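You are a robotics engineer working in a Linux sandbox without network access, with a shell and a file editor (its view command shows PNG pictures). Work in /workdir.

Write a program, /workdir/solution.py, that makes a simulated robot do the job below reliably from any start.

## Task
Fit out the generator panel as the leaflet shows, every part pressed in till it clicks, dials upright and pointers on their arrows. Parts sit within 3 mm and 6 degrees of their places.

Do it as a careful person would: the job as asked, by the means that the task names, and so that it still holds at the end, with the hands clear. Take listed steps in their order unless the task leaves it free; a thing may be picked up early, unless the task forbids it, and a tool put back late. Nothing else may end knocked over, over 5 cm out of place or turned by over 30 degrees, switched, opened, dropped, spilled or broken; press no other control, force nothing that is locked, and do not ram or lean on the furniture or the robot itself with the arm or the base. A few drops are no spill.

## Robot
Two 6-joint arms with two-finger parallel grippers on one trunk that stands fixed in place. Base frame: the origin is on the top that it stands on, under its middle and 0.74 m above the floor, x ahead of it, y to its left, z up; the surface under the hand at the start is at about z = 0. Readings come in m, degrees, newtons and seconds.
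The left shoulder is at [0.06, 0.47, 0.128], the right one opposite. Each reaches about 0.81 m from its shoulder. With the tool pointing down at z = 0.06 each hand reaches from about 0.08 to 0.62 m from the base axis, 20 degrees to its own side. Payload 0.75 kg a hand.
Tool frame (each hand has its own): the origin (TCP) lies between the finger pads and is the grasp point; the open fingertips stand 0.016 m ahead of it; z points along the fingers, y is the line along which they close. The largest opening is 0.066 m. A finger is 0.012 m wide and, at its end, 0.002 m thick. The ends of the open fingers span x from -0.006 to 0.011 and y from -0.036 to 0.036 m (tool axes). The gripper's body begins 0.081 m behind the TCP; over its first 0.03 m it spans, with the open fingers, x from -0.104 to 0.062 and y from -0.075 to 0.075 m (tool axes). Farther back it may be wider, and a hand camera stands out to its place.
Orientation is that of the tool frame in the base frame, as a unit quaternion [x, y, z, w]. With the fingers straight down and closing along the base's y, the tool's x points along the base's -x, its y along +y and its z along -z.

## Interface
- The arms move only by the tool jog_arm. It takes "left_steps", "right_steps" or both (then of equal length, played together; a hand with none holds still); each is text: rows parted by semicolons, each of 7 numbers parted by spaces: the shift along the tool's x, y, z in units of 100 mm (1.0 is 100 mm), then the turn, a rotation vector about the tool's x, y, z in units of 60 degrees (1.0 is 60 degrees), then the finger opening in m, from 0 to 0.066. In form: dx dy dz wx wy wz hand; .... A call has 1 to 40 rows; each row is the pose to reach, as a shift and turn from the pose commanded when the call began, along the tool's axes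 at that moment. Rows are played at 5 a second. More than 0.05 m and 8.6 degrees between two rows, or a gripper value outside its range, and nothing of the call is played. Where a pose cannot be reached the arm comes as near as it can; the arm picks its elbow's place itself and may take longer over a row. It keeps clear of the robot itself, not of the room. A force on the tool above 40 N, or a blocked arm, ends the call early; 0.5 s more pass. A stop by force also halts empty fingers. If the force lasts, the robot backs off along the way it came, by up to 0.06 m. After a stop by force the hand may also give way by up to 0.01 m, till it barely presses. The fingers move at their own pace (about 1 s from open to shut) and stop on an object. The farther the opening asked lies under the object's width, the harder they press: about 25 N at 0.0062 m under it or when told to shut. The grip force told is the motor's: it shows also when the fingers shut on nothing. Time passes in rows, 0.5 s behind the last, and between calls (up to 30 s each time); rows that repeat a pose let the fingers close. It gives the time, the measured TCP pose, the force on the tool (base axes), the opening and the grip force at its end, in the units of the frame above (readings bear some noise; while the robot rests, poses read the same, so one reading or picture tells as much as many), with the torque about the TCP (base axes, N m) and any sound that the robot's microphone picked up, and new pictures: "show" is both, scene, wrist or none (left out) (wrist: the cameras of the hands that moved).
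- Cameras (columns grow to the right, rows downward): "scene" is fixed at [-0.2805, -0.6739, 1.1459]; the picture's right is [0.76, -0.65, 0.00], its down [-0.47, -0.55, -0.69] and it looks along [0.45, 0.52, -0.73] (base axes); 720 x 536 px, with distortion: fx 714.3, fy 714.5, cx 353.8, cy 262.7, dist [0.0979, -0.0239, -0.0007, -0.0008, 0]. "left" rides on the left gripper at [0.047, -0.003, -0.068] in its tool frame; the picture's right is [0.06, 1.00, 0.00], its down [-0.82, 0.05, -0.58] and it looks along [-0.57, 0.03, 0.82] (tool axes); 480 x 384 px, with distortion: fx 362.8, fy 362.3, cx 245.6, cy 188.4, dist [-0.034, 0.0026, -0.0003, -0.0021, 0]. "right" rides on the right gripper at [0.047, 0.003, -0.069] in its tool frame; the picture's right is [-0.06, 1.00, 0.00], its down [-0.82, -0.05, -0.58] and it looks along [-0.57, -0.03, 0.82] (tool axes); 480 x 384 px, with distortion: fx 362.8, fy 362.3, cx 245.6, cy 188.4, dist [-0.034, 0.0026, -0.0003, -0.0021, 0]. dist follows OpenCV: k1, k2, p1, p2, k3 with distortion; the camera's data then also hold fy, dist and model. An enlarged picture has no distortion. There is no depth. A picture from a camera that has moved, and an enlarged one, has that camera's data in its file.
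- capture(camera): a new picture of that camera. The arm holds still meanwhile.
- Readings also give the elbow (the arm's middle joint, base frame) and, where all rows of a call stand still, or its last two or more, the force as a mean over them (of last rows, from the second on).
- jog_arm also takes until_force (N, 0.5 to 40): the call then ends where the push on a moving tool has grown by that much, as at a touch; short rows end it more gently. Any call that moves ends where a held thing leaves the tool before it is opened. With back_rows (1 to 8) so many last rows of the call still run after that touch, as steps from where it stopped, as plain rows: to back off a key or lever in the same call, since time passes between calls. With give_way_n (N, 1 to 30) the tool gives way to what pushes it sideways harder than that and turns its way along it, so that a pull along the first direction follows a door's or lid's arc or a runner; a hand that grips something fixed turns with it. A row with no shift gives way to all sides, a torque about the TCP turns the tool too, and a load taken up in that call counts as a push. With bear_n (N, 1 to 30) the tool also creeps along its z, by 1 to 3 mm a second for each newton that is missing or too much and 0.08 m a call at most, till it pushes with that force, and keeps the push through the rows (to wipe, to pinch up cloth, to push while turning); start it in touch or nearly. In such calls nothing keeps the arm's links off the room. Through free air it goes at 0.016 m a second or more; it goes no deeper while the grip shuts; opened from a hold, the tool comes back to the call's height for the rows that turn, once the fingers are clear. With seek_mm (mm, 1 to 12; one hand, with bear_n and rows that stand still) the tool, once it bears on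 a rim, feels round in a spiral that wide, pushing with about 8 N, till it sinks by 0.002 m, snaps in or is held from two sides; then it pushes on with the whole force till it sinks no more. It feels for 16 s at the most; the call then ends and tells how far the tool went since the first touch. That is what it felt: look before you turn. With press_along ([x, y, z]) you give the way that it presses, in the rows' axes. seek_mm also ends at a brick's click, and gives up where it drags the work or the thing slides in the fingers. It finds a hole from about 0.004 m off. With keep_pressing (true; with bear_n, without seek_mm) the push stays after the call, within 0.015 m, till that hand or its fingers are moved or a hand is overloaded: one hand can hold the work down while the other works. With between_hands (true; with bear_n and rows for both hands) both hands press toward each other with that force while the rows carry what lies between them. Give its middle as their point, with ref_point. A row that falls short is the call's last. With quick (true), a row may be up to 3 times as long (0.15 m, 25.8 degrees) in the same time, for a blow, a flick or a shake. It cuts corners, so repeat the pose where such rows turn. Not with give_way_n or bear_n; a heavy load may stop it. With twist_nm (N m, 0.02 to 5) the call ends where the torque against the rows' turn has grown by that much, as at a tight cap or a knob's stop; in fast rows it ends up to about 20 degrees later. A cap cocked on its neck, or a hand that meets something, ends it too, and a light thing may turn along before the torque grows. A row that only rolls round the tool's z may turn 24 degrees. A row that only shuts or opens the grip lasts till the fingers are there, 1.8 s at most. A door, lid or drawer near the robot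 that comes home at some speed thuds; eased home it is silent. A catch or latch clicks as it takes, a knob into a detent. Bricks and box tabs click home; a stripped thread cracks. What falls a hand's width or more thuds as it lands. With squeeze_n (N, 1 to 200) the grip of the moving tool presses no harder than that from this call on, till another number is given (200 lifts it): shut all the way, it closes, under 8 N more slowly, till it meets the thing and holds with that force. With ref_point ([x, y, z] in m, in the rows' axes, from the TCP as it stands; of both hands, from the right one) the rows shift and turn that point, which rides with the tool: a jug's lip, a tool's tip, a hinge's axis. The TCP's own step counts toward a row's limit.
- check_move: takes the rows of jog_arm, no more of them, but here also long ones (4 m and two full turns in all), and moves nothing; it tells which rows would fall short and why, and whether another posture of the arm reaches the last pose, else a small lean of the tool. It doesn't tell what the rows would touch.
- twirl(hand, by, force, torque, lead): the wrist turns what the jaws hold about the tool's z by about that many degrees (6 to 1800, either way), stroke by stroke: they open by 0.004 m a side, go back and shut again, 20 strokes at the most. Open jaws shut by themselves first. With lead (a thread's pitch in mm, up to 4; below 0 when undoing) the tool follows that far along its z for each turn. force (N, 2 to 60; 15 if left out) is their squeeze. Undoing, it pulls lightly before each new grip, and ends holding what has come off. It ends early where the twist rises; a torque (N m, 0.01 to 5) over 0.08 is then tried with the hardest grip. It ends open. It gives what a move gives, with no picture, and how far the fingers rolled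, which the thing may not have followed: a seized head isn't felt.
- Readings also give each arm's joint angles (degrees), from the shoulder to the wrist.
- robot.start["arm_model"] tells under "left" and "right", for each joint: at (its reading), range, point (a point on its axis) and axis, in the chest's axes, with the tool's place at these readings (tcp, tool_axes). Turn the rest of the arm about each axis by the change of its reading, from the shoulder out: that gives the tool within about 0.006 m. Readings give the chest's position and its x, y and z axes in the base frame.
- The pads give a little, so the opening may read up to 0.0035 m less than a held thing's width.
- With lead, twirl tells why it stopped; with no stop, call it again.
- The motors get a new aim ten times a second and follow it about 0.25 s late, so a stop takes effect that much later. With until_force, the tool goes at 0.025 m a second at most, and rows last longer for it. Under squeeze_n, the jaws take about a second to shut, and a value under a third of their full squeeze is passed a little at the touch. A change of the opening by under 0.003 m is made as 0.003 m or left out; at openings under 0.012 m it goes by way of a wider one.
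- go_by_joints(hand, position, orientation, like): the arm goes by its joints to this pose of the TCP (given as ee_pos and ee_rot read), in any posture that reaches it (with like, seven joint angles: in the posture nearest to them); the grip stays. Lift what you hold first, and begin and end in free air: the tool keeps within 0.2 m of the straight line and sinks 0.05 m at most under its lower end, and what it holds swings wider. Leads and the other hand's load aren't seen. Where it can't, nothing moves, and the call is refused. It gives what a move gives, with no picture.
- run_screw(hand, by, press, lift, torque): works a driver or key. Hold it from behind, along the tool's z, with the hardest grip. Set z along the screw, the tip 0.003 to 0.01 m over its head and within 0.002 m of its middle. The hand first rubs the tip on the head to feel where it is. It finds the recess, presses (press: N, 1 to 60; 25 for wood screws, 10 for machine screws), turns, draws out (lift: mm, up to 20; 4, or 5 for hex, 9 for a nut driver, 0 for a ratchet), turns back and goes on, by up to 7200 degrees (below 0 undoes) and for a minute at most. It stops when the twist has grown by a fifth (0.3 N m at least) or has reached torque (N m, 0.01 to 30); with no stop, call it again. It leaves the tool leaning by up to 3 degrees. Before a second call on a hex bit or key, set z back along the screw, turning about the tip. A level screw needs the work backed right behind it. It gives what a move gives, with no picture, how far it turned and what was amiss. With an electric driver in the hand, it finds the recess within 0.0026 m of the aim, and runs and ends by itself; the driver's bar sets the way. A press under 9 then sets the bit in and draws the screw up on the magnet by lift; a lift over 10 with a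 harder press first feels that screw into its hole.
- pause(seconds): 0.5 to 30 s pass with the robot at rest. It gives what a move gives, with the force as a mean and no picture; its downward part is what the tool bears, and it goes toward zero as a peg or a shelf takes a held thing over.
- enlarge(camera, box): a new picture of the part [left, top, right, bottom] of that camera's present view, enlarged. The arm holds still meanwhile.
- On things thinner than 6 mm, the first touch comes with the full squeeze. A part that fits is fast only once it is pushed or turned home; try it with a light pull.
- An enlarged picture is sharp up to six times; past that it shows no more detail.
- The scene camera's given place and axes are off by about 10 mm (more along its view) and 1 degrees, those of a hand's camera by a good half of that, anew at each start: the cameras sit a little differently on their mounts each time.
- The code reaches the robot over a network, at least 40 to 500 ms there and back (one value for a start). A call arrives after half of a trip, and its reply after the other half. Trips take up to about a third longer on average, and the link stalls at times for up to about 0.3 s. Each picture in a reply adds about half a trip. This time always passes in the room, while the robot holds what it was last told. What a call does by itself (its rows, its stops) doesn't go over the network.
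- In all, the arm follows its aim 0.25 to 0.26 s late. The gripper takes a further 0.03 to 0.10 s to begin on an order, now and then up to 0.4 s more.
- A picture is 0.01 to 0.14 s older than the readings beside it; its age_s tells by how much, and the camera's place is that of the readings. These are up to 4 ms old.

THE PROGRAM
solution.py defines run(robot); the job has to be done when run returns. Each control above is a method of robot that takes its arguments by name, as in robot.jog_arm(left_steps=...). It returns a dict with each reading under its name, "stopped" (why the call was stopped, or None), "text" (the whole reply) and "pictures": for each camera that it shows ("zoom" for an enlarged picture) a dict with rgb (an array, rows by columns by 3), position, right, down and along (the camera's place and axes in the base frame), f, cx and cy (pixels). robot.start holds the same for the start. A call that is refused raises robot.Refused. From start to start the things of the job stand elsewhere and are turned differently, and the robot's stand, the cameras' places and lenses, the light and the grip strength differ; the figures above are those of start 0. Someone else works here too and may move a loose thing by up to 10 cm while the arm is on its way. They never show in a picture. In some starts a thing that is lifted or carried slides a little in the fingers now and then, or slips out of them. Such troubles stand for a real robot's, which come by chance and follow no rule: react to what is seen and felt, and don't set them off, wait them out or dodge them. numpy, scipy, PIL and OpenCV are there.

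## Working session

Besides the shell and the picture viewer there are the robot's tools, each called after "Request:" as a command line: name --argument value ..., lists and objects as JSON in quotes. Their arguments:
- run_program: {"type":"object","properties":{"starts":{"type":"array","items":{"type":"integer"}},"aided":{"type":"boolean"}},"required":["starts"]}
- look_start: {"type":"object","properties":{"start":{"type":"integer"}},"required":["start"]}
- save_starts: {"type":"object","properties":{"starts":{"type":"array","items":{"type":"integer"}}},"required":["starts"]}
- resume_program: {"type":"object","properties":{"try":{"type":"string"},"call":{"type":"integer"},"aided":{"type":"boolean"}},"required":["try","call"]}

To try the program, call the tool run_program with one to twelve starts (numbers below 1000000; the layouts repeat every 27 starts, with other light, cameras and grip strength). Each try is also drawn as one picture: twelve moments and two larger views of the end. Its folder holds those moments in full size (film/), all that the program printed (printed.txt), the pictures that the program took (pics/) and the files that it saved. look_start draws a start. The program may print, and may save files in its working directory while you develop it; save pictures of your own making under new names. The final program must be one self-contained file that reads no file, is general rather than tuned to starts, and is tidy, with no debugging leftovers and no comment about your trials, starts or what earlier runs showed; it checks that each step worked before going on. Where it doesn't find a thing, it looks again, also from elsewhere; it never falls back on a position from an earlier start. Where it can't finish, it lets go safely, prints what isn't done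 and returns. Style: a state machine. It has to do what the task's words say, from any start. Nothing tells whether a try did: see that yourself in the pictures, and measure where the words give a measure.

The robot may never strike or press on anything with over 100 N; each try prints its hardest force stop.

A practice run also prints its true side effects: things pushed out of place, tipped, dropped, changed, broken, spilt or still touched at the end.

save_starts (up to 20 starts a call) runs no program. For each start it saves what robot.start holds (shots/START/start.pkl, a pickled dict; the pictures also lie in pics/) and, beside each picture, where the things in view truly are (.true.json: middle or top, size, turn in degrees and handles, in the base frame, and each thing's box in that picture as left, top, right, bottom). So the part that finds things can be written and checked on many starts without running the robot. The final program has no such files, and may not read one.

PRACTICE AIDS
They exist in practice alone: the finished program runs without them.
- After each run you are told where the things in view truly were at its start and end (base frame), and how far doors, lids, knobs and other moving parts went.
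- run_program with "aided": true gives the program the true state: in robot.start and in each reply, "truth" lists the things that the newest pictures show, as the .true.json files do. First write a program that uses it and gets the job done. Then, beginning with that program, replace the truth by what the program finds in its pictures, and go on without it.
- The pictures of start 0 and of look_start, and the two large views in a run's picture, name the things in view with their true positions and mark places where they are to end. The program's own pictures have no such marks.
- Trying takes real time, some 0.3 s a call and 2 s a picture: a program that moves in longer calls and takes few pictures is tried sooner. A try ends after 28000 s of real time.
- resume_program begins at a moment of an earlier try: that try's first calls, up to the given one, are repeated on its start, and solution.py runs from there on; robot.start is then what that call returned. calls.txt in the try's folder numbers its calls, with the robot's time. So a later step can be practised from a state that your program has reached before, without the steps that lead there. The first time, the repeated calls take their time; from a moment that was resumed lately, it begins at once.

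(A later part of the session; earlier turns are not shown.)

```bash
                       tool_axes(HEADINGS[heading] + HEADINGS[stance.offset], stance.lean * DEG))

'''+s[j:]
open('/workdir/src/g_plan.py','w').write(s)
E
cat > dev/harness.py <<'E'


# ---- development harness (never part of the final file)
import pickle as _pk, time as _tm, traceback as _tb, builtins as _bi, io as _io, zlib as _zl, os as _os, resource as _rs
_T0 = _tm.time(); _LOG = None; _REC = None; _OPT = {}
cv2.setNumThreads(1)
def log(*a):
    if _LOG: _bi.print('[%d %.0fs]' % (_REC.n, _REC.t), *a, file=_LOG, flush=True)
def print(*a):
    log('PRINT', *a); _bi.print(str(*a)[:110])
_SHARED = {('k', k.name): k for k, _ in KIT}; _SHARED.update({('s', k.name): k.solid for k, _ in KIT}); _SHARED.update({'holder': HOLDER, 'shaft': SHAFT})
def _dump(obj):
    ids = {id(v): k for k, v in _SHARED.items()}
    class P(_pk.Pickler):
        def persistent_id(s, o):
            if id(o) in ids: return ids[id(o)]
            if o is _REC: return 'robot'
            if _REC and o is _REC.Refused: return 'refused'
            n = type(o).__name__
            if n in ('generator', 'chain'): return 'none'
            if n == 'View': return ('view', o.pose, o.focal, o.centre, np.packbits(o.clear > .5))
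            if n in ('Leg', 'Landing'): return ('tuple', n, tuple(o))
            if n in ('Job', 'Bench', 'Arm', 'Panel', 'Clutter', 'Step', 'Sighting', 'type') and isinstance(o, type) and o.__name__ in globals() and o.__module__ == Job.__module__: return ('class', o.__name__)
    f = _io.BytesIO(); P(f, 4).dump(obj); return _zl.compress(f.getvalue(), 3)
def _load(data):
    class U(_pk.Unpickler):
        def persistent_load(s, k):
            if k == 'robot': return _REC
            if k == 'refused': return _REC.Refused if _REC else Trouble
            if k == 'none': return None
            if k[0] == 'view':
                v = View(dict(rgb=np.zeros((384, 480, 3), 'u1'), f=k[2], cx=k[3][0], cy=k[3][1]), k[1]); v.clear = np.unpackbits(k[4]).reshape(384, 480).astype('f4'); return v
            if k[0] == 'tuple': return globals()[k[1]](*k[2])
            if k[0] == 'class': return globals()[k[1]]
            return _SHARED[k]
    return U(_io.BytesIO(_zl.decompress(data))).load()
class _Stop(BaseException): pass
def checkpoint(job, state):
    log('== ' + state.__name__, job.steps[0].kind.name if job.steps else '', 'cpu %.0f' % _tm.process_time())
    with open('states.pkl', 'ab') as f: _pk.dump((_REC.n, state.__name__, _dump(job)), f)
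    if _OPT.get('hook'): exec(_OPT['hook'], globals(), dict(job=job, state=state))
    if job.prepared and len(job.steps) <= 18 - _OPT.get('steps', 99) or _REC.t > _OPT.get('until', 1e9): raise _Stop()
def keep(tag, view, body, pose):
    with open('keep.pkl', 'ab') as f: _pk.dump((_REC.n, tag, getattr(body, 'name', 'panel'), pose), f)
_look = Arm.look
def _looked(arm):
    v = _look(arm)
    with open('keep.pkl', 'ab') as f: _pk.dump((_REC.n, 'view', arm.side, (v.pose, arm.tool, arm.opening, arm.table)), f)
    return v
Arm.look = _looked
class _Recorder:
    def __init__(s, robot):
        s.robot, s.start, s.Refused, s.n, s.t = robot, robot.start, robot.Refused, 0, 0
        s.f = open('rec.pkl', 'wb'); _pk.dump(robot.start, s.f)
    def __getattr__(s, name):
        def call(**k):
            r = getattr(s.robot, name)(**k); s.n += 1; s.t = r.get('time_s', s.t)
            lean = {a: b for a, b in r.items() if a != 'pictures'}
            lean['pictures'] = {c: {a: b for a, b in p.items() if a != 'rgb'} for c, p in r.get('pictures', {}).items()}
            _pk.dump((name, k, lean), s.f); s.f.flush()
            odd = [l for l in r['text'].split('\n') if l and not l.startswith(('time_s', 'left_', 'right_', 'chest', 'left joints', 'right joints', 'stops so far'))]
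            if name != 'enlarge' and (odd or r.get('stopped')): log('   <', name, ' | '.join(odd)[:330])
            return r
        return call
def _states(run):
    f = open(run + '/states.pkl', 'rb')
    try:
        while 1: yield _pk.load(f)
    except EOFError: pass
def run(robot):
    global _LOG, _REC
    np.set_printoptions(suppress=True, precision=2, linewidth=200)
    _LOG = open('log.txt', 'w'); _REC = _Recorder(robot)
    try:
        if _OPT.get('resume'):
            n, name, data = [e for e in _states('/workdir/' + _OPT['resume'][0]) if e[0] == _OPT['resume'][1]][0]
            _REC.n = n; job = _load(data); exec(_OPT.get('setup', ''), globals(), dict(job=job)); job.run(getattr(job, _OPT.get('state', name)))
        else:
            job = Job(_REC); job.run(job.prepare)
    except _Stop: pass
    except Exception as e:
        log(_tb.format_exc()); _bi.print('CRASH', repr(e)[:200])
    log('real %.0f s, cpu %.0f s, %d MB' % (_tm.time() - _T0, _tm.process_time(), _rs.getrusage(0).ru_maxrss / 1e3))
E
cat > dev/build.py <<'E'
# build.py -> final file; build.py "dict(steps=3,resume=('runs/..',n))" -> with harness
import sys,glob
dev=len(sys.argv)>1
s=''.join(''.join(l for l in open(f) if '# build: drop' not in l and (dev or not l.rstrip().endswith('# dev'))) for f in sorted(glob.glob('/workdir/src/*.py')))
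if dev:
    s+=open('/workdir/dev/harness.py').read(); open('/workdir/dev/sol.py','w').write(s); s+='_OPT.update(%r)\n'%eval(sys.argv[1])
open('/workdir/solution.py','w').write(s); compile(s,'solution.py','exec'); print(len(s.splitlines()),'lines')
E
python3 dev/build.py "dict(steps=0)"; python3 -m pyflakes solution.py 2>&1 | head; cat > dev/t_a.py <<'E'
import sys; sys.path[:0]=['dev']
from sol import *; from io_ import *
import sol,glob
np.set_printoptions(suppress=True,precision=2,linewidth=170)
for st in range(0,27,2):
    S=pickle.load(open(f'shots/{st}/start.pkl','rb')); o=[]
    for r in glob.glob(f'runs/022_start{st}')+glob.glob(f'runs/022_start{st+1}'):
        D=pickle.load(open(r+'/data.pkl','rb')); S=rec(r)[0]
        for side in SHOULDER:
            told=inverse(frame(S[side+'_ee_pos'],Rotation.from_quat(S[side+'_ee_rot']).as_matrix()))@camera_pose(S['pictures'][side])
            for z in [e[2] for e in D['sur'] if e[0]==side][:4]:
                T,I,sh=find_fingers(View(z,told),.066); o.append('%.2f/%.1f'%(sh,length(change_to(inverse(T)@told,D['mount'][side])[:3])/MM))
        print(r,*o)
E
python3 dev/t_a.py
```

```text
1943 lines
python3.13: No module named pyflakesTraceback (most recent call last):
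  File "/workdir/dev/t_a.py", line 13, in <module>
    print(r,*o)
    ~~~~~^^^^^^
  File "/workdir/dev/sol.py", line 1869, in print
    log('PRINT', *a); _bi.print(str(*a)[:110])
                                ~~~^^^^
TypeError: str expected at most 3 arguments, got 9
```

```bash
cd /workdir && ls && wc -l src/* dev/*.py && cat dev/build.py && cat dev/harness.py 2>/dev/null
```

```text
dev
pics
runs
shots
solution.py
src
start0
v
   137 src/a_geometry.py
   186 src/b_shapes.py
   181 src/c_view.py
   305 src/d_parts.py
   155 src/e_room.py
   193 src/f_arm.py
   151 src/g_plan.py
   165 src/h_scene.py
   394 src/i_job.py
    30 dev/ba.py
    66 dev/ba2.py
     7 dev/build.py
     8 dev/crop.py
     6 dev/draw.py
    13 dev/fing0.py
    71 dev/fing1.py
    13 dev/fr.py
    83 dev/harness.py
    10 dev/io_.py
    30 dev/kfit.py
    19 dev/kfit2.py
    56 dev/kfit3.py
    20 dev/kin.py
    14 dev/leaf0.py
    20 dev/lib0.py
    13 dev/mont.py
    24 dev/ortho.py
    28 dev/probe.py
    15 dev/probe2.py
    79 dev/ptrack.py
    11 dev/rect.py
    44 dev/sfit.py
    13 dev/sheet.py
  1942 dev/sol.py
    21 dev/stat.py
    29 dev/sur.py
     5 dev/t1.py
    13 dev/t_a.py
    16 dev/t_cal.py
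    15 dev/t_crop.py
    19 dev/t_det.py
    21 dev/t_k.py
     5 dev/t_kin.py
    13 dev/t_map.py
    31 dev/t_plan.py
    13 dev/t_room.py
    22 dev/t_view.py
    68 dev/x_collect.py
     7 dev/x_fr.py
    46 dev/x_ins.py
    25 dev/x_lib.py
    24 dev/x_probe.py
    17 dev/x_side.py
    51 dev/x_sur.py
  4963 total
# build.py -> final file; build.py "dict(steps=3,resume=('runs/..',n))" -> with harness
import sys,glob
dev=len(sys.argv)>1
s=''.join(''.join(l for l in open(f) if '# build: drop' not in l and (dev or not l.rstrip().endswith('# dev'))) for f in sorted(glob.glob('/workdir/src/*.py')))
if dev:
    s+=open('/workdir/dev/harness.py').read(); open('/workdir/dev/sol.py','w').write(s); s+='_OPT.update(%r)\n'%eval(sys.argv[1])
open('/workdir/solution.py','w').write(s); compile(s,'solution.py','exec'); print(len(s.splitlines()),'lines')


# ---- development harness (never part of the final file)
import pickle as _pk, time as _tm, traceback as _tb, builtins as _bi, io as _io, zlib as _zl, os as _os, resource as _rs
_T0 = _tm.time(); _LOG = None; _REC = None; _OPT = {}
cv2.setNumThreads(1)
def log(*a):
    if _LOG: _bi.print('[%d %.0fs]' % (_REC.n, _REC.t), *a, file=_LOG, flush=True)
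def print(*a):
    log('PRINT', *a); _bi.print(str(*a)[:110])
_SHARED = {('k', k.name): k for k, _ in KIT}; _SHARED.update({('s', k.name): k.solid for k, _ in KIT}); _SHARED.update({'holder': HOLDER, 'shaft': SHAFT})
def _dump(obj):
    ids = {id(v): k for k, v in _SHARED.items()}
    class P(_pk.Pickler):
        def persistent_id(s, o):
            if id(o) in ids: return ids[id(o)]
            if o is _REC: return 'robot'
            if _REC and o is _REC.Refused: return 'refused'
            n = type(o).__name__
            if n in ('generator', 'chain'): return 'none'
            if n == 'View': return ('view', o.pose, o.focal, o.centre, np.packbits(o.clear > .5))
            if n in ('Leg', 'Landing'): return ('tuple', n, tuple(o))
            if n in ('Job', 'Bench', 'Arm', 'Panel', 'Clutter', 'Step', 'Sighting', 'type') and isinstance(o, type) and o.__name__ in globals() and o.__module__ == Job.__module__: return ('class', o.__name__)
    f = _io.BytesIO(); P(f, 4).dump(obj); return _zl.compress(f.getvalue(), 3)
def _load(data):
    class U(_pk.Unpickler):
        def persistent_load(s, k):
            if k == 'robot': return _REC
            if k == 'refused': return _REC.Refused if _REC else Trouble
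            if k == 'none': return None
            if k[0] == 'view':
                v = View(dict(rgb=np.zeros((384, 480, 3), 'u1'), f=k[2], cx=k[3][0], cy=k[3][1]), k[1]); v.clear = np.unpackbits(k[4]).reshape(384, 480).astype('f4'); return v
            if k[0] == 'tuple': return globals()[k[1]](*k[2])
            if k[0] == 'class': return globals()[k[1]]
            return _SHARED[k]
    return U(_io.BytesIO(_zl.decompress(data))).load()
class _Stop(BaseException): pass
def checkpoint(job, state):
    log('== ' + state.__name__, job.steps[0].kind.name if job.steps else '', 'cpu %.0f' % _tm.process_time())
    with open('states.pkl', 'ab') as f: _pk.dump((_REC.n, state.__name__, _dump(job)), f)
    if _OPT.get('hook'): exec(_OPT['hook'], globals(), dict(job=job, state=state))
    if job.prepared and len(job.steps) <= 18 - _OPT.get('steps', 99) or _REC.t > _OPT.get('until', 1e9): raise _Stop()
def keep(tag, view, body, pose):
    with open('keep.pkl', 'ab') as f: _pk.dump((_REC.n, tag, getattr(body, 'name', 'panel'), pose), f)
_look = Arm.look
def _looked(arm):
    v = _look(arm)
    with open('keep.pkl', 'ab') as f: _pk.dump((_REC.n, 'view', arm.side, (v.pose, arm.tool, arm.opening, arm.table)), f)
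    return v
Arm.look = _looked
class _Recorder:
    def __init__(s, robot):
        s.robot, s.start, s.Refused, s.n, s.t = robot, robot.start, robot.Refused, 0, 0
        s.f = open('rec.pkl', 'wb'); _pk.dump(robot.start, s.f)
    def __getattr__(s, name):
        def call(**k):
            r = getattr(s.robot, name)(**k); s.n += 1; s.t = r.get('time_s', s.t)
            lean = {a: b for a, b in r.items() if a != 'pictures'}
            lean['pictures'] = {c: {a: b for a, b in p.items() if a != 'rgb'} for c, p in r.get('pictures', {}).items()}
            _pk.dump((name, k, lean), s.f); s.f.flush()
            odd = [l for l in r['text'].split('\n') if l and not l.startswith(('time_s', 'left_', 'right_', 'chest', 'left joints', 'right joints', 'stops so far'))]
            if name != 'enlarge' and (odd or r.get('stopped')): log('   <', name, ' | '.join(odd)[:330])
            return r
        return call
def _states(run):
    f = open(run + '/states.pkl', 'rb')
    try:
        while 1: yield _pk.load(f)
    except EOFError: pass
def run(robot):
    global _LOG, _REC
    np.set_printoptions(suppress=True, precision=2, linewidth=200)
    _LOG = open('log.txt', 'w'); _REC = _Recorder(robot)
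    try:
        if _OPT.get('resume'):
            n, name, data = [e for e in _states('/workdir/' + _OPT['resume'][0]) if e[0] == _OPT['resume'][1]][0]
            _REC.n = n; job = _load(data); exec(_OPT.get('setup', ''), globals(), dict(job=job)); job.run(getattr(job, _OPT.get('state', name)))
        else:
            job = Job(_REC); job.run(job.prepare)
    except _Stop: pass
    except Exception as e:
        log(_tb.format_exc()); _bi.print('CRASH', repr(e)[:200])
    log('real %.0f s, cpu %.0f s, %d MB' % (_tm.time() - _T0, _tm.process_time(), _rs.getrusage(0).ru_maxrss / 1e3))
```

```bash
cd /workdir && cat src/a_geometry.py src/b_shapes.py
```

```text
"""Fits out the generator panel with two arms, guided by the cameras.

Lengths are in metres and angles in radians, unless a table says millimetres.
"""
import collections
import functools
import itertools

import cv2
import numpy as np
from scipy.optimize import least_squares, linear_sum_assignment
from scipy.spatial.transform import Rotation

MM = 0.001
DEG = np.pi / 180
UP = np.array([0, 0, 1.])


class Trouble(Exception):
    """A step did not work; the message tells what was seen or felt."""


# ------------------------------------------------------------------ geometry

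def turn(axis, angle):
    """Rotation matrices about the coordinate axis 0, 1 or 2."""
    angle = np.asarray(angle, float)
    i, j = (axis + 1) % 3, (axis + 2) % 3
    matrix = np.zeros(angle.shape + (3, 3))
    matrix[..., axis, axis] = 1
    matrix[..., i, i] = matrix[..., j, j] = np.cos(angle)
    matrix[..., j, i] = np.sin(angle)
    matrix[..., i, j] = -np.sin(angle)
    return matrix


def frame(place=(0, 0, 0), axes=np.eye(3)):
    """Poses as 4 x 4 matrices."""
    place = np.asarray(place, float)
    pose = np.zeros(np.broadcast_shapes(place.shape[:-1], axes.shape[:-2]) + (4, 4))
    pose[..., :3, :3], pose[..., :3, 3], pose[..., 3, 3] = axes, place, 1
    return pose


def carry(pose, points):
    """Points given in a frame, in the axes that the frame stands in."""
    return points @ np.swapaxes(pose[..., :3, :3], -1, -2) + pose[..., None, :3, 3]


def nudged(pose, change):
    """The pose shifted by change[:3] and turned about its origin by change[3:]."""
    return frame(pose[:3, 3] + change[:3],
                 Rotation.from_rotvec(change[3:]).as_matrix() @ pose[:3, :3])


def change_to(goal, pose):
    """The change by which `nudged` takes the pose to the goal."""
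    spin = Rotation.from_matrix(goal[..., :3, :3] @ np.swapaxes(pose[..., :3, :3], -1, -2))
    return np.concatenate([goal[..., :3, 3] - pose[..., :3, 3], spin.as_rotvec()], -1)


def raised(pose, height):
    return frame((0, 0, height)) @ pose


def swing(start, goal):
    """The least turn, as a rotation vector, that takes one direction to the other."""
    normal = np.cross(start, goal)
    return unit(normal) * np.arctan2(length(normal), start @ goal)


def length(vectors):
    return np.linalg.norm(vectors, axis=-1)


def unit(vectors):
    return vectors / np.maximum(length(vectors), 1e-12)[..., None]


def bearing(vector):
    return np.arctan2(vector[..., 1], vector[..., 0])


def wrapped(angle):
    return (angle + np.pi) % (2 * np.pi) - np.pi


def circle(count):
    angles = (np.arange(count) + .5) * 2 * np.pi / count
    return np.c_[np.cos(angles), np.sin(angles), np.zeros(count)]


inverse = np.linalg.inv


# ---------------------------------------------------------------- kinematics

SHOULDER = {'left': np.array([.06, .47, .128]), 'right': np.array([.06, -.47, .128])}
UPPER_ARM, FOREARM, HAND = np.array([.05955, 0, .3]), .3, .1998
LOWEST = np.array([-165, -95, 17, -125, 12, -166]) * DEG
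HIGHEST = np.array([165, 67, 172, 125, 121, 166]) * DEG
INWARD = {'left': -1, 'right': 1}
WAIST_IN, WAIST_OUT = 75 * DEG, 62 * DEG


def tool_axes(heading, lean=0.):
    """Fingers down, camera looking toward the heading; a lean turns the camera downward."""
    return turn(2, heading) @ turn(1, np.pi + np.asarray(lean))


def links(side, joints):
    """The tool's pose, the elbow and the wrist at these joint angles."""
    waist, shoulder, bend, roll, pitch, twist = np.moveaxis(joints, -1, 0)
    upper = turn(2, waist) @ turn(1, shoulder)
    fore = upper @ turn(1, bend)
    hand = fore @ turn(2, roll) @ turn(1, pitch) @ turn(2, twist)
    elbow = SHOULDER[side] + upper @ UPPER_ARM
    wrist = elbow + FOREARM * fore[..., 2]
    return frame(wrist + HAND * hand[..., 2], hand), elbow, wrist


def joints_for(side, tool):
    """Joint angles for tool poses, and the angle by which they keep within their limits."""
    reach = tool[..., :3, 3] - HAND * tool[..., :3, 2] - SHOULDER[side]
    upper, crook = length(UPPER_ARM), np.arctan2(UPPER_ARM[0], UPPER_ARM[2])
    cosine = (length(reach) ** 2 - upper ** 2 - FOREARM ** 2) / (2 * upper * FOREARM)
    fold = np.arccos(np.clip(cosine, -1, 1))
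    slope = (np.arctan2(length(reach[..., :2]), reach[..., 2])
             - np.arctan2(FOREARM * np.sin(fold), upper + FOREARM * np.cos(fold)))
    waist = bearing(reach)
    hand = turn(1, -slope - fold) @ turn(2, -waist) @ tool[..., :3, :3]
    joints = np.stack([waist, slope - crook, fold + crook, bearing(hand[..., 2]),
                       np.arccos(np.clip(hand[..., 2, 2], -1, 1)),
                       np.arctan2(hand[..., 2, 1], -hand[..., 2, 0])], -1)
    inward = INWARD[side] * waist
    return joints, np.minimum.reduce([np.minimum(joints - LOWEST, HIGHEST - joints).min(-1),
                                      WAIST_IN - inward, WAIST_OUT + inward])
from a_geometry import *  # build: drop


# -------------------------------------------------------------------- shapes

# Typical colours on a table that shows as PAINTS['table'].
PAINTS = {'table': (95, 105, 112), 'panel': (128, 158, 148), 'hole': (60, 72, 68),
          'black': (45, 47, 50), 'grey': (108, 110, 115), 'steel': (120, 124, 128),
          'white': (186, 186, 181), 'red': (148, 46, 45), 'orange': (178, 94, 43),
          'yellow': (165, 135, 38), 'green': (40, 110, 57), 'blue': (38, 69, 138)}
PAINT_NUMBER = {paint: number for number, paint in enumerate(PAINTS)}

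# Directions spread evenly over all sides.
RISES = np.linspace(-1, 1, 400)
OUTLOOKS = (turn(2, 2.39996 * np.arange(400)) @ turn(1, np.arccos(RISES)))[..., 2]


class Solid:
    """A round or square body, given by rows of (height, half width, paint up to there) in mm."""

    def __init__(self, *profile, square=False):
        self.z = np.array([0] + [row[0] for row in profile]) * MM
        self.r = np.array([0] + [row[1] for row in profile]) * MM
        self.paints = [row[2] for row in profile]
        self.square, self.height, self.radius = square, self.z.max(), self.r.max()
        rings = [self.ring(z, r) for z, r in zip(self.z, self.r) if r > 0]
        self.rims = tuple(np.vstack(column) for column in zip(*rings))
        self.skin = tuple(np.concatenate(column) for column in zip(*self.patches()))

    def ring(self, z, r, spacing=2.5 * MM):
        """Points round the body at one height, and the way the ring runs at each."""
        out = circle(4 * int(np.clip(1.6 * r / spacing, 3, 14)))
        along = out @ turn(2, -np.pi / 2)
        if self.square:
            out = out / np.abs(out).max(1, keepdims=True)
            along = np.trunc(along / np.abs(along).max(1, keepdims=True))
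        return out * r + (0, 0, z), along

    def patches(self):
        """Points on the surface, their normals (as long as their areas) and their paints."""
        for z0, z1, r0, r1, paint in zip(self.z, self.z[1:], self.r, self.r[1:], self.paints):
            slant = np.hypot(z1 - z0, r1 - r0)
            count = 1 + int(slant / (5 * MM))
            for share in (np.arange(count) + .5) / count:
                r = r0 + share * (r1 - r0)
                points, along = self.ring(z0 + share * (z1 - z0), r, 5 * MM)
                normals = along @ turn(2, np.pi / 2) * (z1 - z0) + (0, 0, r0 - r1)
                girth = r * (8 if self.square else 2 * np.pi)
                yield (points, normals * girth / count / len(points),
                       np.full(len(points), PAINT_NUMBER[paint]))

    def contains(self, points):
        across = np.abs(points[..., :2]).max(-1) if self.square else length(points[..., :2])
        return across < np.interp(points[..., 2], self.z, self.r, left=0, right=0) - .2 * MM

    def hides(self, points, eye):
        steps = np.geomspace(.8 * MM, 90 * MM, 26)[:, None]
        return self.contains(points[:, None] + steps * unit(eye - points)[:, None]).any(1)

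    def areas(self):
        """The area that each patch of the skin shows toward each outlook."""
        points, normals, _ = self.skin
        return np.array([np.maximum(normals @ way, 0) * ~self.hides(points, way) for way in OUTLOOKS],
                        np.float32)

    def edges(self, eye):
        """Points and directions of the rims and flanks that show from the eye."""
        points, tangents = [self.rims[0]], [self.rims[1]]
        for z0, z1, r0, r1 in zip(self.z, self.z[1:], self.r, self.r[1:]):
            count = int((z1 - z0) / (2.5 * MM))
            grazing = (r0 + (r1 - r0) * (eye[2] - z0) / max(z1 - z0, 1e-6)) / length(eye[:2])
            if count == 0 or abs(grazing) >= 1 and not self.square:
                continue
            outs = (circle(4) * np.sqrt(2) if self.square else
                    turn(2, bearing(eye) + np.array([-1, 1]) * np.arccos(grazing))[..., 0])
            for out in outs:
                foot, run = out * r0 + (0, 0, z0), out * (r1 - r0) + (0, 0, z1 - z0)
                points.append(foot + (np.arange(count)[:, None] + .5) / count * run)
                tangents.append(np.tile(unit(run), (count, 1)))
        points, tangents = np.vstack(points), np.vstack(tangents)
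        shown = ~self.hides(points, eye)
        return points[shown], tangents[shown]


def strokes(corners, spacing):
    """Points along a line through the corners, and its direction at each."""
    points, tangents = [], []
    for start, end in zip(corners, corners[1:]):
        count = max(2, int(length(end - start) / spacing))
        points.append(start + (np.arange(count)[:, None] + 1) / (count + 1) * (end - start))
        tangents.append(np.tile(unit(end - start), (count, 1)))
    return np.vstack(points), np.vstack(tangents)


class Fingers:
    """The outline of the two fingers as the hand's own camera sees it, in the tool frame."""

    RIM = np.array([[13.2, 11.34, -6.1], [8.82, 1.42, 15.93], [8.73, 0, 15.93],
                    [-1.22, 0, 16.01], [-17.97, 4.72, -29.86]]) * MM
    ROOT = np.array([[30, 34, -40], [30, 6, -40], [-22, 6, -42], [-22, 34, -42]]) * MM

    def __init__(self, opening):
        def pair(points):
            return [(points + (0, opening / 2, 0)) * (1, side, 1) for side in (-1, 1)]
        self.rims, self.hulls = pair(self.RIM), pair(np.vstack([self.RIM, self.ROOT]))

    def edges(self, _eye):
        return tuple(map(np.vstack, zip(*(strokes(rim, 1.2 * MM) for rim in self.rims))))


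# --------------------------------------------------------------------- panel

PANEL_TOP = 52 * MM
PANEL_HALF = np.array([159.7, 104.8]) * MM
COLUMNS = (-127.5, -72.5, -17.5, 37.5)
HOLDER = Solid((0, 10.35, 'black'), (10, 10.35, 'black'), (10, 7.2, 'black'), (10, 0, 'black'))
SHAFT = Solid((0, 3, 'steel'), (14, 3, 'steel'), (14, 0, 'steel'))
HOLES = ([(-117.5, 61, 22.75, True), (-41.5, 61, 23.3, False), (30.5, 61, 11.75, False),
          (112.5, 61, 11.75, False)] + [(x, -65, 11.75, False) for x in COLUMNS])
YELLOW_RING = (112.5, 61, 28.8, False)
SHAFTS = ((112.5, -7), (112.5, -67))
ARROW = np.array([(0, 16.25, 0), (2.9, 22, 0), (-2.9, 22, 0), (0, 16.25, 0)]) * MM


class Panel:
    """The panel with what stands on it. Its frame lies in the middle of its top face."""

    def __init__(self):
        self.pose, self.fitted = None, []
        self.standing = [(HOLDER, frame((x * MM, -5 * MM, 0))) for x in COLUMNS]
        self.standing += [(SHAFT, frame((x * MM, y * MM, 0))) for x, y in SHAFTS]
        corners = np.array([[1, 1], [-1, 1], [-1, -1], [1, -1], [1, 1]]) * PANEL_HALF
        self.corners = np.c_[corners, np.zeros(5)]
        lines = [strokes(self.corners, 16 * MM)]
        lines += [strokes(ARROW + (x * MM, y * MM, 0), 2 * MM) for x, y in SHAFTS]
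        self.rims = []
        for x, y, half, square in HOLES + [YELLOW_RING]:
            points, tangents = Solid((0, half, 'hole'), square=square).rims
            self.rims.append(points + (x * MM, y * MM, 0))
            lines.append((self.rims[-1], tangents))
        self.flat = tuple(map(np.vstack, zip(*lines)))

    def edges(self, eye):
        points, tangents = [self.flat[0]], [self.flat[1]]
        for solid, pose in self.standing:
            own, along = solid.edges(carry(inverse(pose), eye)[0])
            own = carry(pose, own)
            above = (own[:, 2] > MM) | (solid is HOLDER)
            points.append(own[above])
            tangents.append(along[above] @ pose[:3, :3].T)
        points, tangents = np.vstack(points), np.vstack(tangents)
        shown = np.ones(len(points), bool)
        for solid, pose in self.standing:
            near = length(points - pose[:3, 3]) < solid.radius + 60 * MM
            back = inverse(pose)
            shown[near] &= ~solid.hides(carry(back, points[near]), carry(back, eye)[0])
        return points[shown], tangents[shown]

    def fit(self, solid, pose):
        """Add a part, in the place of whatever it covers."""
        self.fitted.append((solid, pose))
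        self.standing = [(other, at) for other, at in self.standing if other.radius > solid.radius
                         or length((at - pose)[:2, 3]) > MM] + [(solid, pose)]

    def bodies(self):
        """The points round each thing that stands on the panel, in the base frame."""
        return [carry(self.pose @ pose, solid.rims[0][solid.rims[0][:, 2] >= -pose[2, 3] - MM])
                for solid, pose in self.standing]

    def covers(self, points, margin=0.):
        """Whether these points lie over or under the panel."""
        local = (points - self.pose[:3, 3]) @ self.pose[:3, :2]
        return (np.abs(local) < PANEL_HALF + margin).all(-1)

    def sketch(self, places):
        """The colours that the panel and the table round it roughly have at these places."""
        colours = np.full(places.shape, PAINTS['table'], np.float32)
        colours[(np.abs(places[..., :2]) < PANEL_HALF).all(-1)] = PAINTS['panel']
        marks = [(YELLOW_RING, 'yellow')] + [(hole, 'hole') for hole in HOLES]
        for (x, y, half, square), paint in marks:
            away = np.abs(places[..., :2] / MM - (x, y))
            colours[(away.max(-1) if square else length(away)) < half] = PAINTS[paint]
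        for solid, pose in self.standing:
            colours[length(places[..., :2] - pose[:2, 3]) < solid.radius] = PAINTS[solid.paints[-1]]
        return colours
```

```bash
cd /workdir && cat src/c_view.py
```

```text
from b_shapes import *  # build: drop


# ------------------------------------------------------------------ pictures

def camera_pose(picture):
    axes = np.c_[picture['right'], picture['down'], picture['along']]
    return frame(picture['position'], Rotation.from_matrix(axes).as_matrix())


def sample(image, pixels, border=cv2.BORDER_REPLICATE):
    """The image's values at pixels, an array of any shape with column and row last."""
    flat = np.clip(pixels.reshape(-1, 2), -1e4, 1e4).astype(np.float32)
    padded = np.zeros((len(flat) // 512 + 1, 512, 2), np.float32)
    padded.reshape(-1, 2)[:len(flat)] = flat
    values = cv2.remap(image, padded, None, cv2.INTER_LINEAR, borderMode=border)
    return values.reshape(-1, *image.shape[2:])[:len(flat)].reshape(
        pixels.shape[:-1] + image.shape[2:])


def disc(size):
    return cv2.getStructuringElement(cv2.MORPH_ELLIPSE, (size, size))


class View:
    """A picture without distortion, and the pose of the camera that took it."""

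    def __init__(self, picture, pose):
        self.pose, self.focal = pose, picture['f']
        self.centre = np.array([picture['cx'], picture['cy']])
        self.rgb = cv2.GaussianBlur(picture['rgb'].astype(np.float32), (0, 0), .7)
        self.clear = np.ones(self.rgb.shape[:2], np.float32)
        across, down = (cv2.Sobel(self.rgb, -1, *order, scale=1 / 8) for order in ((1, 0), (0, 1)))
        xx, yy, xy = (across * across).mean(2), (down * down).mean(2), (across * down).mean(2)
        scale = .7 * (xx + yy + cv2.GaussianBlur(xx + yy, (0, 0), 2.5)) + 5
        self.grain = cv2.GaussianBlur(np.dstack([xx - yy, 2 * xy]) / scale[..., None], (0, 0), .7)

    @property
    def eye(self):
        return self.pose[:3, 3]

    def project(self, points):
        local = (points - self.eye) @ self.pose[:3, :3]
        return local[..., :2] / np.maximum(local[..., 2:], MM) * self.focal + self.centre

    def rays(self, pixels):
        flat = (pixels - self.centre) / self.focal
        return np.concatenate([flat, np.ones_like(flat[..., :1])], -1) @ self.pose[:3, :3].T

    def meet(self, pixels, height):
        """Where the lines of sight through these pixels come down to the height."""
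        rays = self.rays(pixels)
        return self.eye + rays * (height - self.eye[2]) / np.minimum(rays[..., 2:], -1e-3)

    def sees(self, pixels):
        return sample(self.clear, pixels, cv2.BORDER_CONSTANT) > .99

    def hull(self, points):
        """A mask of what the convex body round these points covers."""
        mask = np.zeros(self.clear.shape, np.uint8)
        pixels = np.clip(self.project(points), -3e3, 3e3).round().astype(np.int32)
        return cv2.fillConvexPoly(mask, cv2.convexHull(pixels), 1)

    def cover(self, points, margin=4):
        """Leave out what the convex body round these points hides."""
        self.clear[cv2.dilate(self.hull(points), np.ones((2 * margin + 1,) * 2)) > 0] = 0

    def trace(self, body, pose):
        """The body's visible edges: their points, their pixels and the pixels' normals."""
        points, tangents = body.edges(carry(inverse(pose), self.eye)[0])
        points = carry(pose, points)
        pixels = self.project(points)
        along = unit(self.project(points + .1 * MM * tangents @ pose[:3, :3].T) - pixels)
        seen = self.sees(pixels)
        return points[seen], pixels[seen], along[seen, ::-1] * (1, -1)

    def agreement(self, pixels, normals):
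        """How plainly the picture has an edge with these normals at these pixels (-1 to 1)."""
        wanted = np.c_[normals[:, 0] ** 2 - normals[:, 1] ** 2, 2 * normals.prod(1)]
        return (sample(self.grain, pixels, cv2.BORDER_CONSTANT) * wanted).sum(-1)

    def best_shift(self, body, pose, reach):
        """The shift in pixels at which the body's edges fit best, and how well (0 to 1)."""
        _, pixels, normals = self.trace(body, pose)
        if len(pixels) < 12:
            return 0., np.zeros(2)
        steps = np.arange(-reach, reach + 1, 1 + reach // 12)
        shifts = np.stack(np.meshgrid(steps, steps), -1).reshape(-1, 2)
        scores = self.agreement(pixels + shifts[:, None], normals).sum(1) / (len(pixels) + 5)
        return scores.max(), shifts[scores.argmax()]

    def edge_offsets(self, pixels, normals, reach):
        """How far along its normal the picture's edge lies from each pixel, where there is one."""
        steps = np.arange(-reach - 1, reach + 1.1, .5)
        lines = pixels[:, None] + steps[:, None] * normals[:, None]
        aside = normals[:, None, ::-1] * (1, -1)
        colours = sum(sample(self.rgb, lines + k * aside) for k in (-1.5, 0, 1.5)) / 3
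        slope = length(colours[:, 2:] - colours[:, :-2]) / np.sqrt(3)
        left, middle, right = slope[:, :-2], slope[:, 1:-1], slope[:, 2:]
        peaks = (middle >= left) & (middle > right) & (middle > 1.5)
        appeal = peaks * np.sqrt(middle) * np.exp(-(steps[2:-2] / reach) ** 2)
        best = np.arange(len(pixels)), appeal.argmax(1)
        bend = np.minimum(left[best] - 2 * middle[best] + right[best], -1e-6)
        return steps[2:-2][best[1]] + (left[best] - right[best]) / (4 * bend), peaks[best]

    def fit(self, body, start, doubt, reaches=(4, 3, 2, 2), axes=np.eye(3), prior=None):
        """Move the body so that its edges lie on the picture's.

        `doubt` tells how far the prior pose may be off: three shifts and three turns along
        the axes. Gives the pose, its information matrix and the share of edges found.
        """
        spread = np.kron(np.eye(2), axes) / doubt
        belief, prior, pose = spread @ spread.T, start if prior is None else prior, start
        information, share = belief, 0.
        for reach in reaches:
            points, pixels, normals = self.trace(body, pose)
            if len(points) < 12:
                return pose, belief, 0.
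            offsets, found = self.edge_offsets(pixels, normals, reach)
            pull = np.stack([((self.project(points + step) - pixels) * normals).sum(1)
                             for step in np.eye(3) * 1e-5], 1) / 1e-5
            jacobian = np.c_[pull, np.cross(points - pose[:3, 3], pull)]
            change = np.zeros(6)
            for scale in np.geomspace(reach, reach / 4, 5):
                weights = 2 * found / (1 + ((offsets - jacobian @ change) / scale) ** 2) ** 2
                information = (jacobian.T * weights) @ jacobian + belief
                change = np.linalg.solve(information, jacobian.T @ (weights * offsets)
                                         + belief @ change_to(prior, pose))
            pose = nudged(pose, change)
            share = np.mean(found & (np.abs(offsets - jacobian @ change) < 1))
        return pose, information, share


def doubt(shift_mm, turn_degrees):
    return np.r_[np.broadcast_to(shift_mm, 3) * MM, np.broadcast_to(turn_degrees, 3) * DEG]


def find_fingers(view, opening):
    """The tool's pose from the outline of its fingers, in a view that stands in the tool frame."""
    fingers, tries = Fingers(opening), []
    for depth in np.arange(-20, 21, 2.5) * MM:
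        pose = frame(depth * view.pose[:3, 2])
        score, shift = view.best_shift(fingers, pose, 46)
        tip = carry(pose, Fingers.RIM[2] * (1, 0, 1))[0]
        distance = (tip - view.eye) @ view.pose[:3, 2]
        tries.append((score, nudged(pose, np.r_[view.pose[:3, :2] @ shift * distance / view.focal,
                                                0, 0, 0])))
    fits = [view.fit(fingers, pose, doubt(15, 1.5), (14, 10, 6, 4, 3, 2, 2))
            for _, pose in sorted(tries, key=lambda entry: -entry[0])[:5]]
    return max(fits, key=lambda fit: fit[2])


def lattice(half, cell):
    """A level grid of places that reaches so far along x and y."""
    x, y = (np.arange(-count, count + 1) * cell for count in np.round(half / cell).astype(int))
    return np.stack(np.broadcast_arrays(x, y[:, None], 0.), -1)


def match(view, sketch, cell, guess, span, turns):
    """The pose near the guess at which the picture looks most like the sketch, and how much."""
    grid = lattice((np.array(sketch.shape[1::-1]) // 2 + np.ceil(span / cell)) * cell, cell)
    best = 0, guess, 0.
    for angle in turns:
        pose = guess @ frame(axes=turn(2, angle))
        pixels = view.project(grid @ pose[:3, :3].T + pose[:3, 3])
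        flat, seen = sample(view.rgb, pixels), view.sees(pixels)
        if not seen.any():
            continue
        flat[~seen] = flat[seen].mean(0)
        likeness = np.maximum(cv2.matchTemplate(flat, sketch, cv2.TM_CCOEFF_NORMED), 0)
        _, score, _, corner = cv2.minMaxLoc(cv2.matchTemplate(flat, sketch, cv2.TM_CCOEFF)
                                            * np.sqrt(likeness))
        if score > best[0]:
            shift = (np.array(corner) - (np.array(likeness.shape[::-1]) - 1) / 2) * cell
            best = score, pose @ frame((*shift, 0)), likeness[corner[::-1]]
    return best[1:]


def match_panel(view, panel, guess, span, turns):
    sketch = cv2.GaussianBlur(panel.sketch(lattice(PANEL_HALF + 15 * MM, 3 * MM)), (0, 0), .8)
    return match(view, sketch, 3 * MM, guess, span, turns)[0]
```

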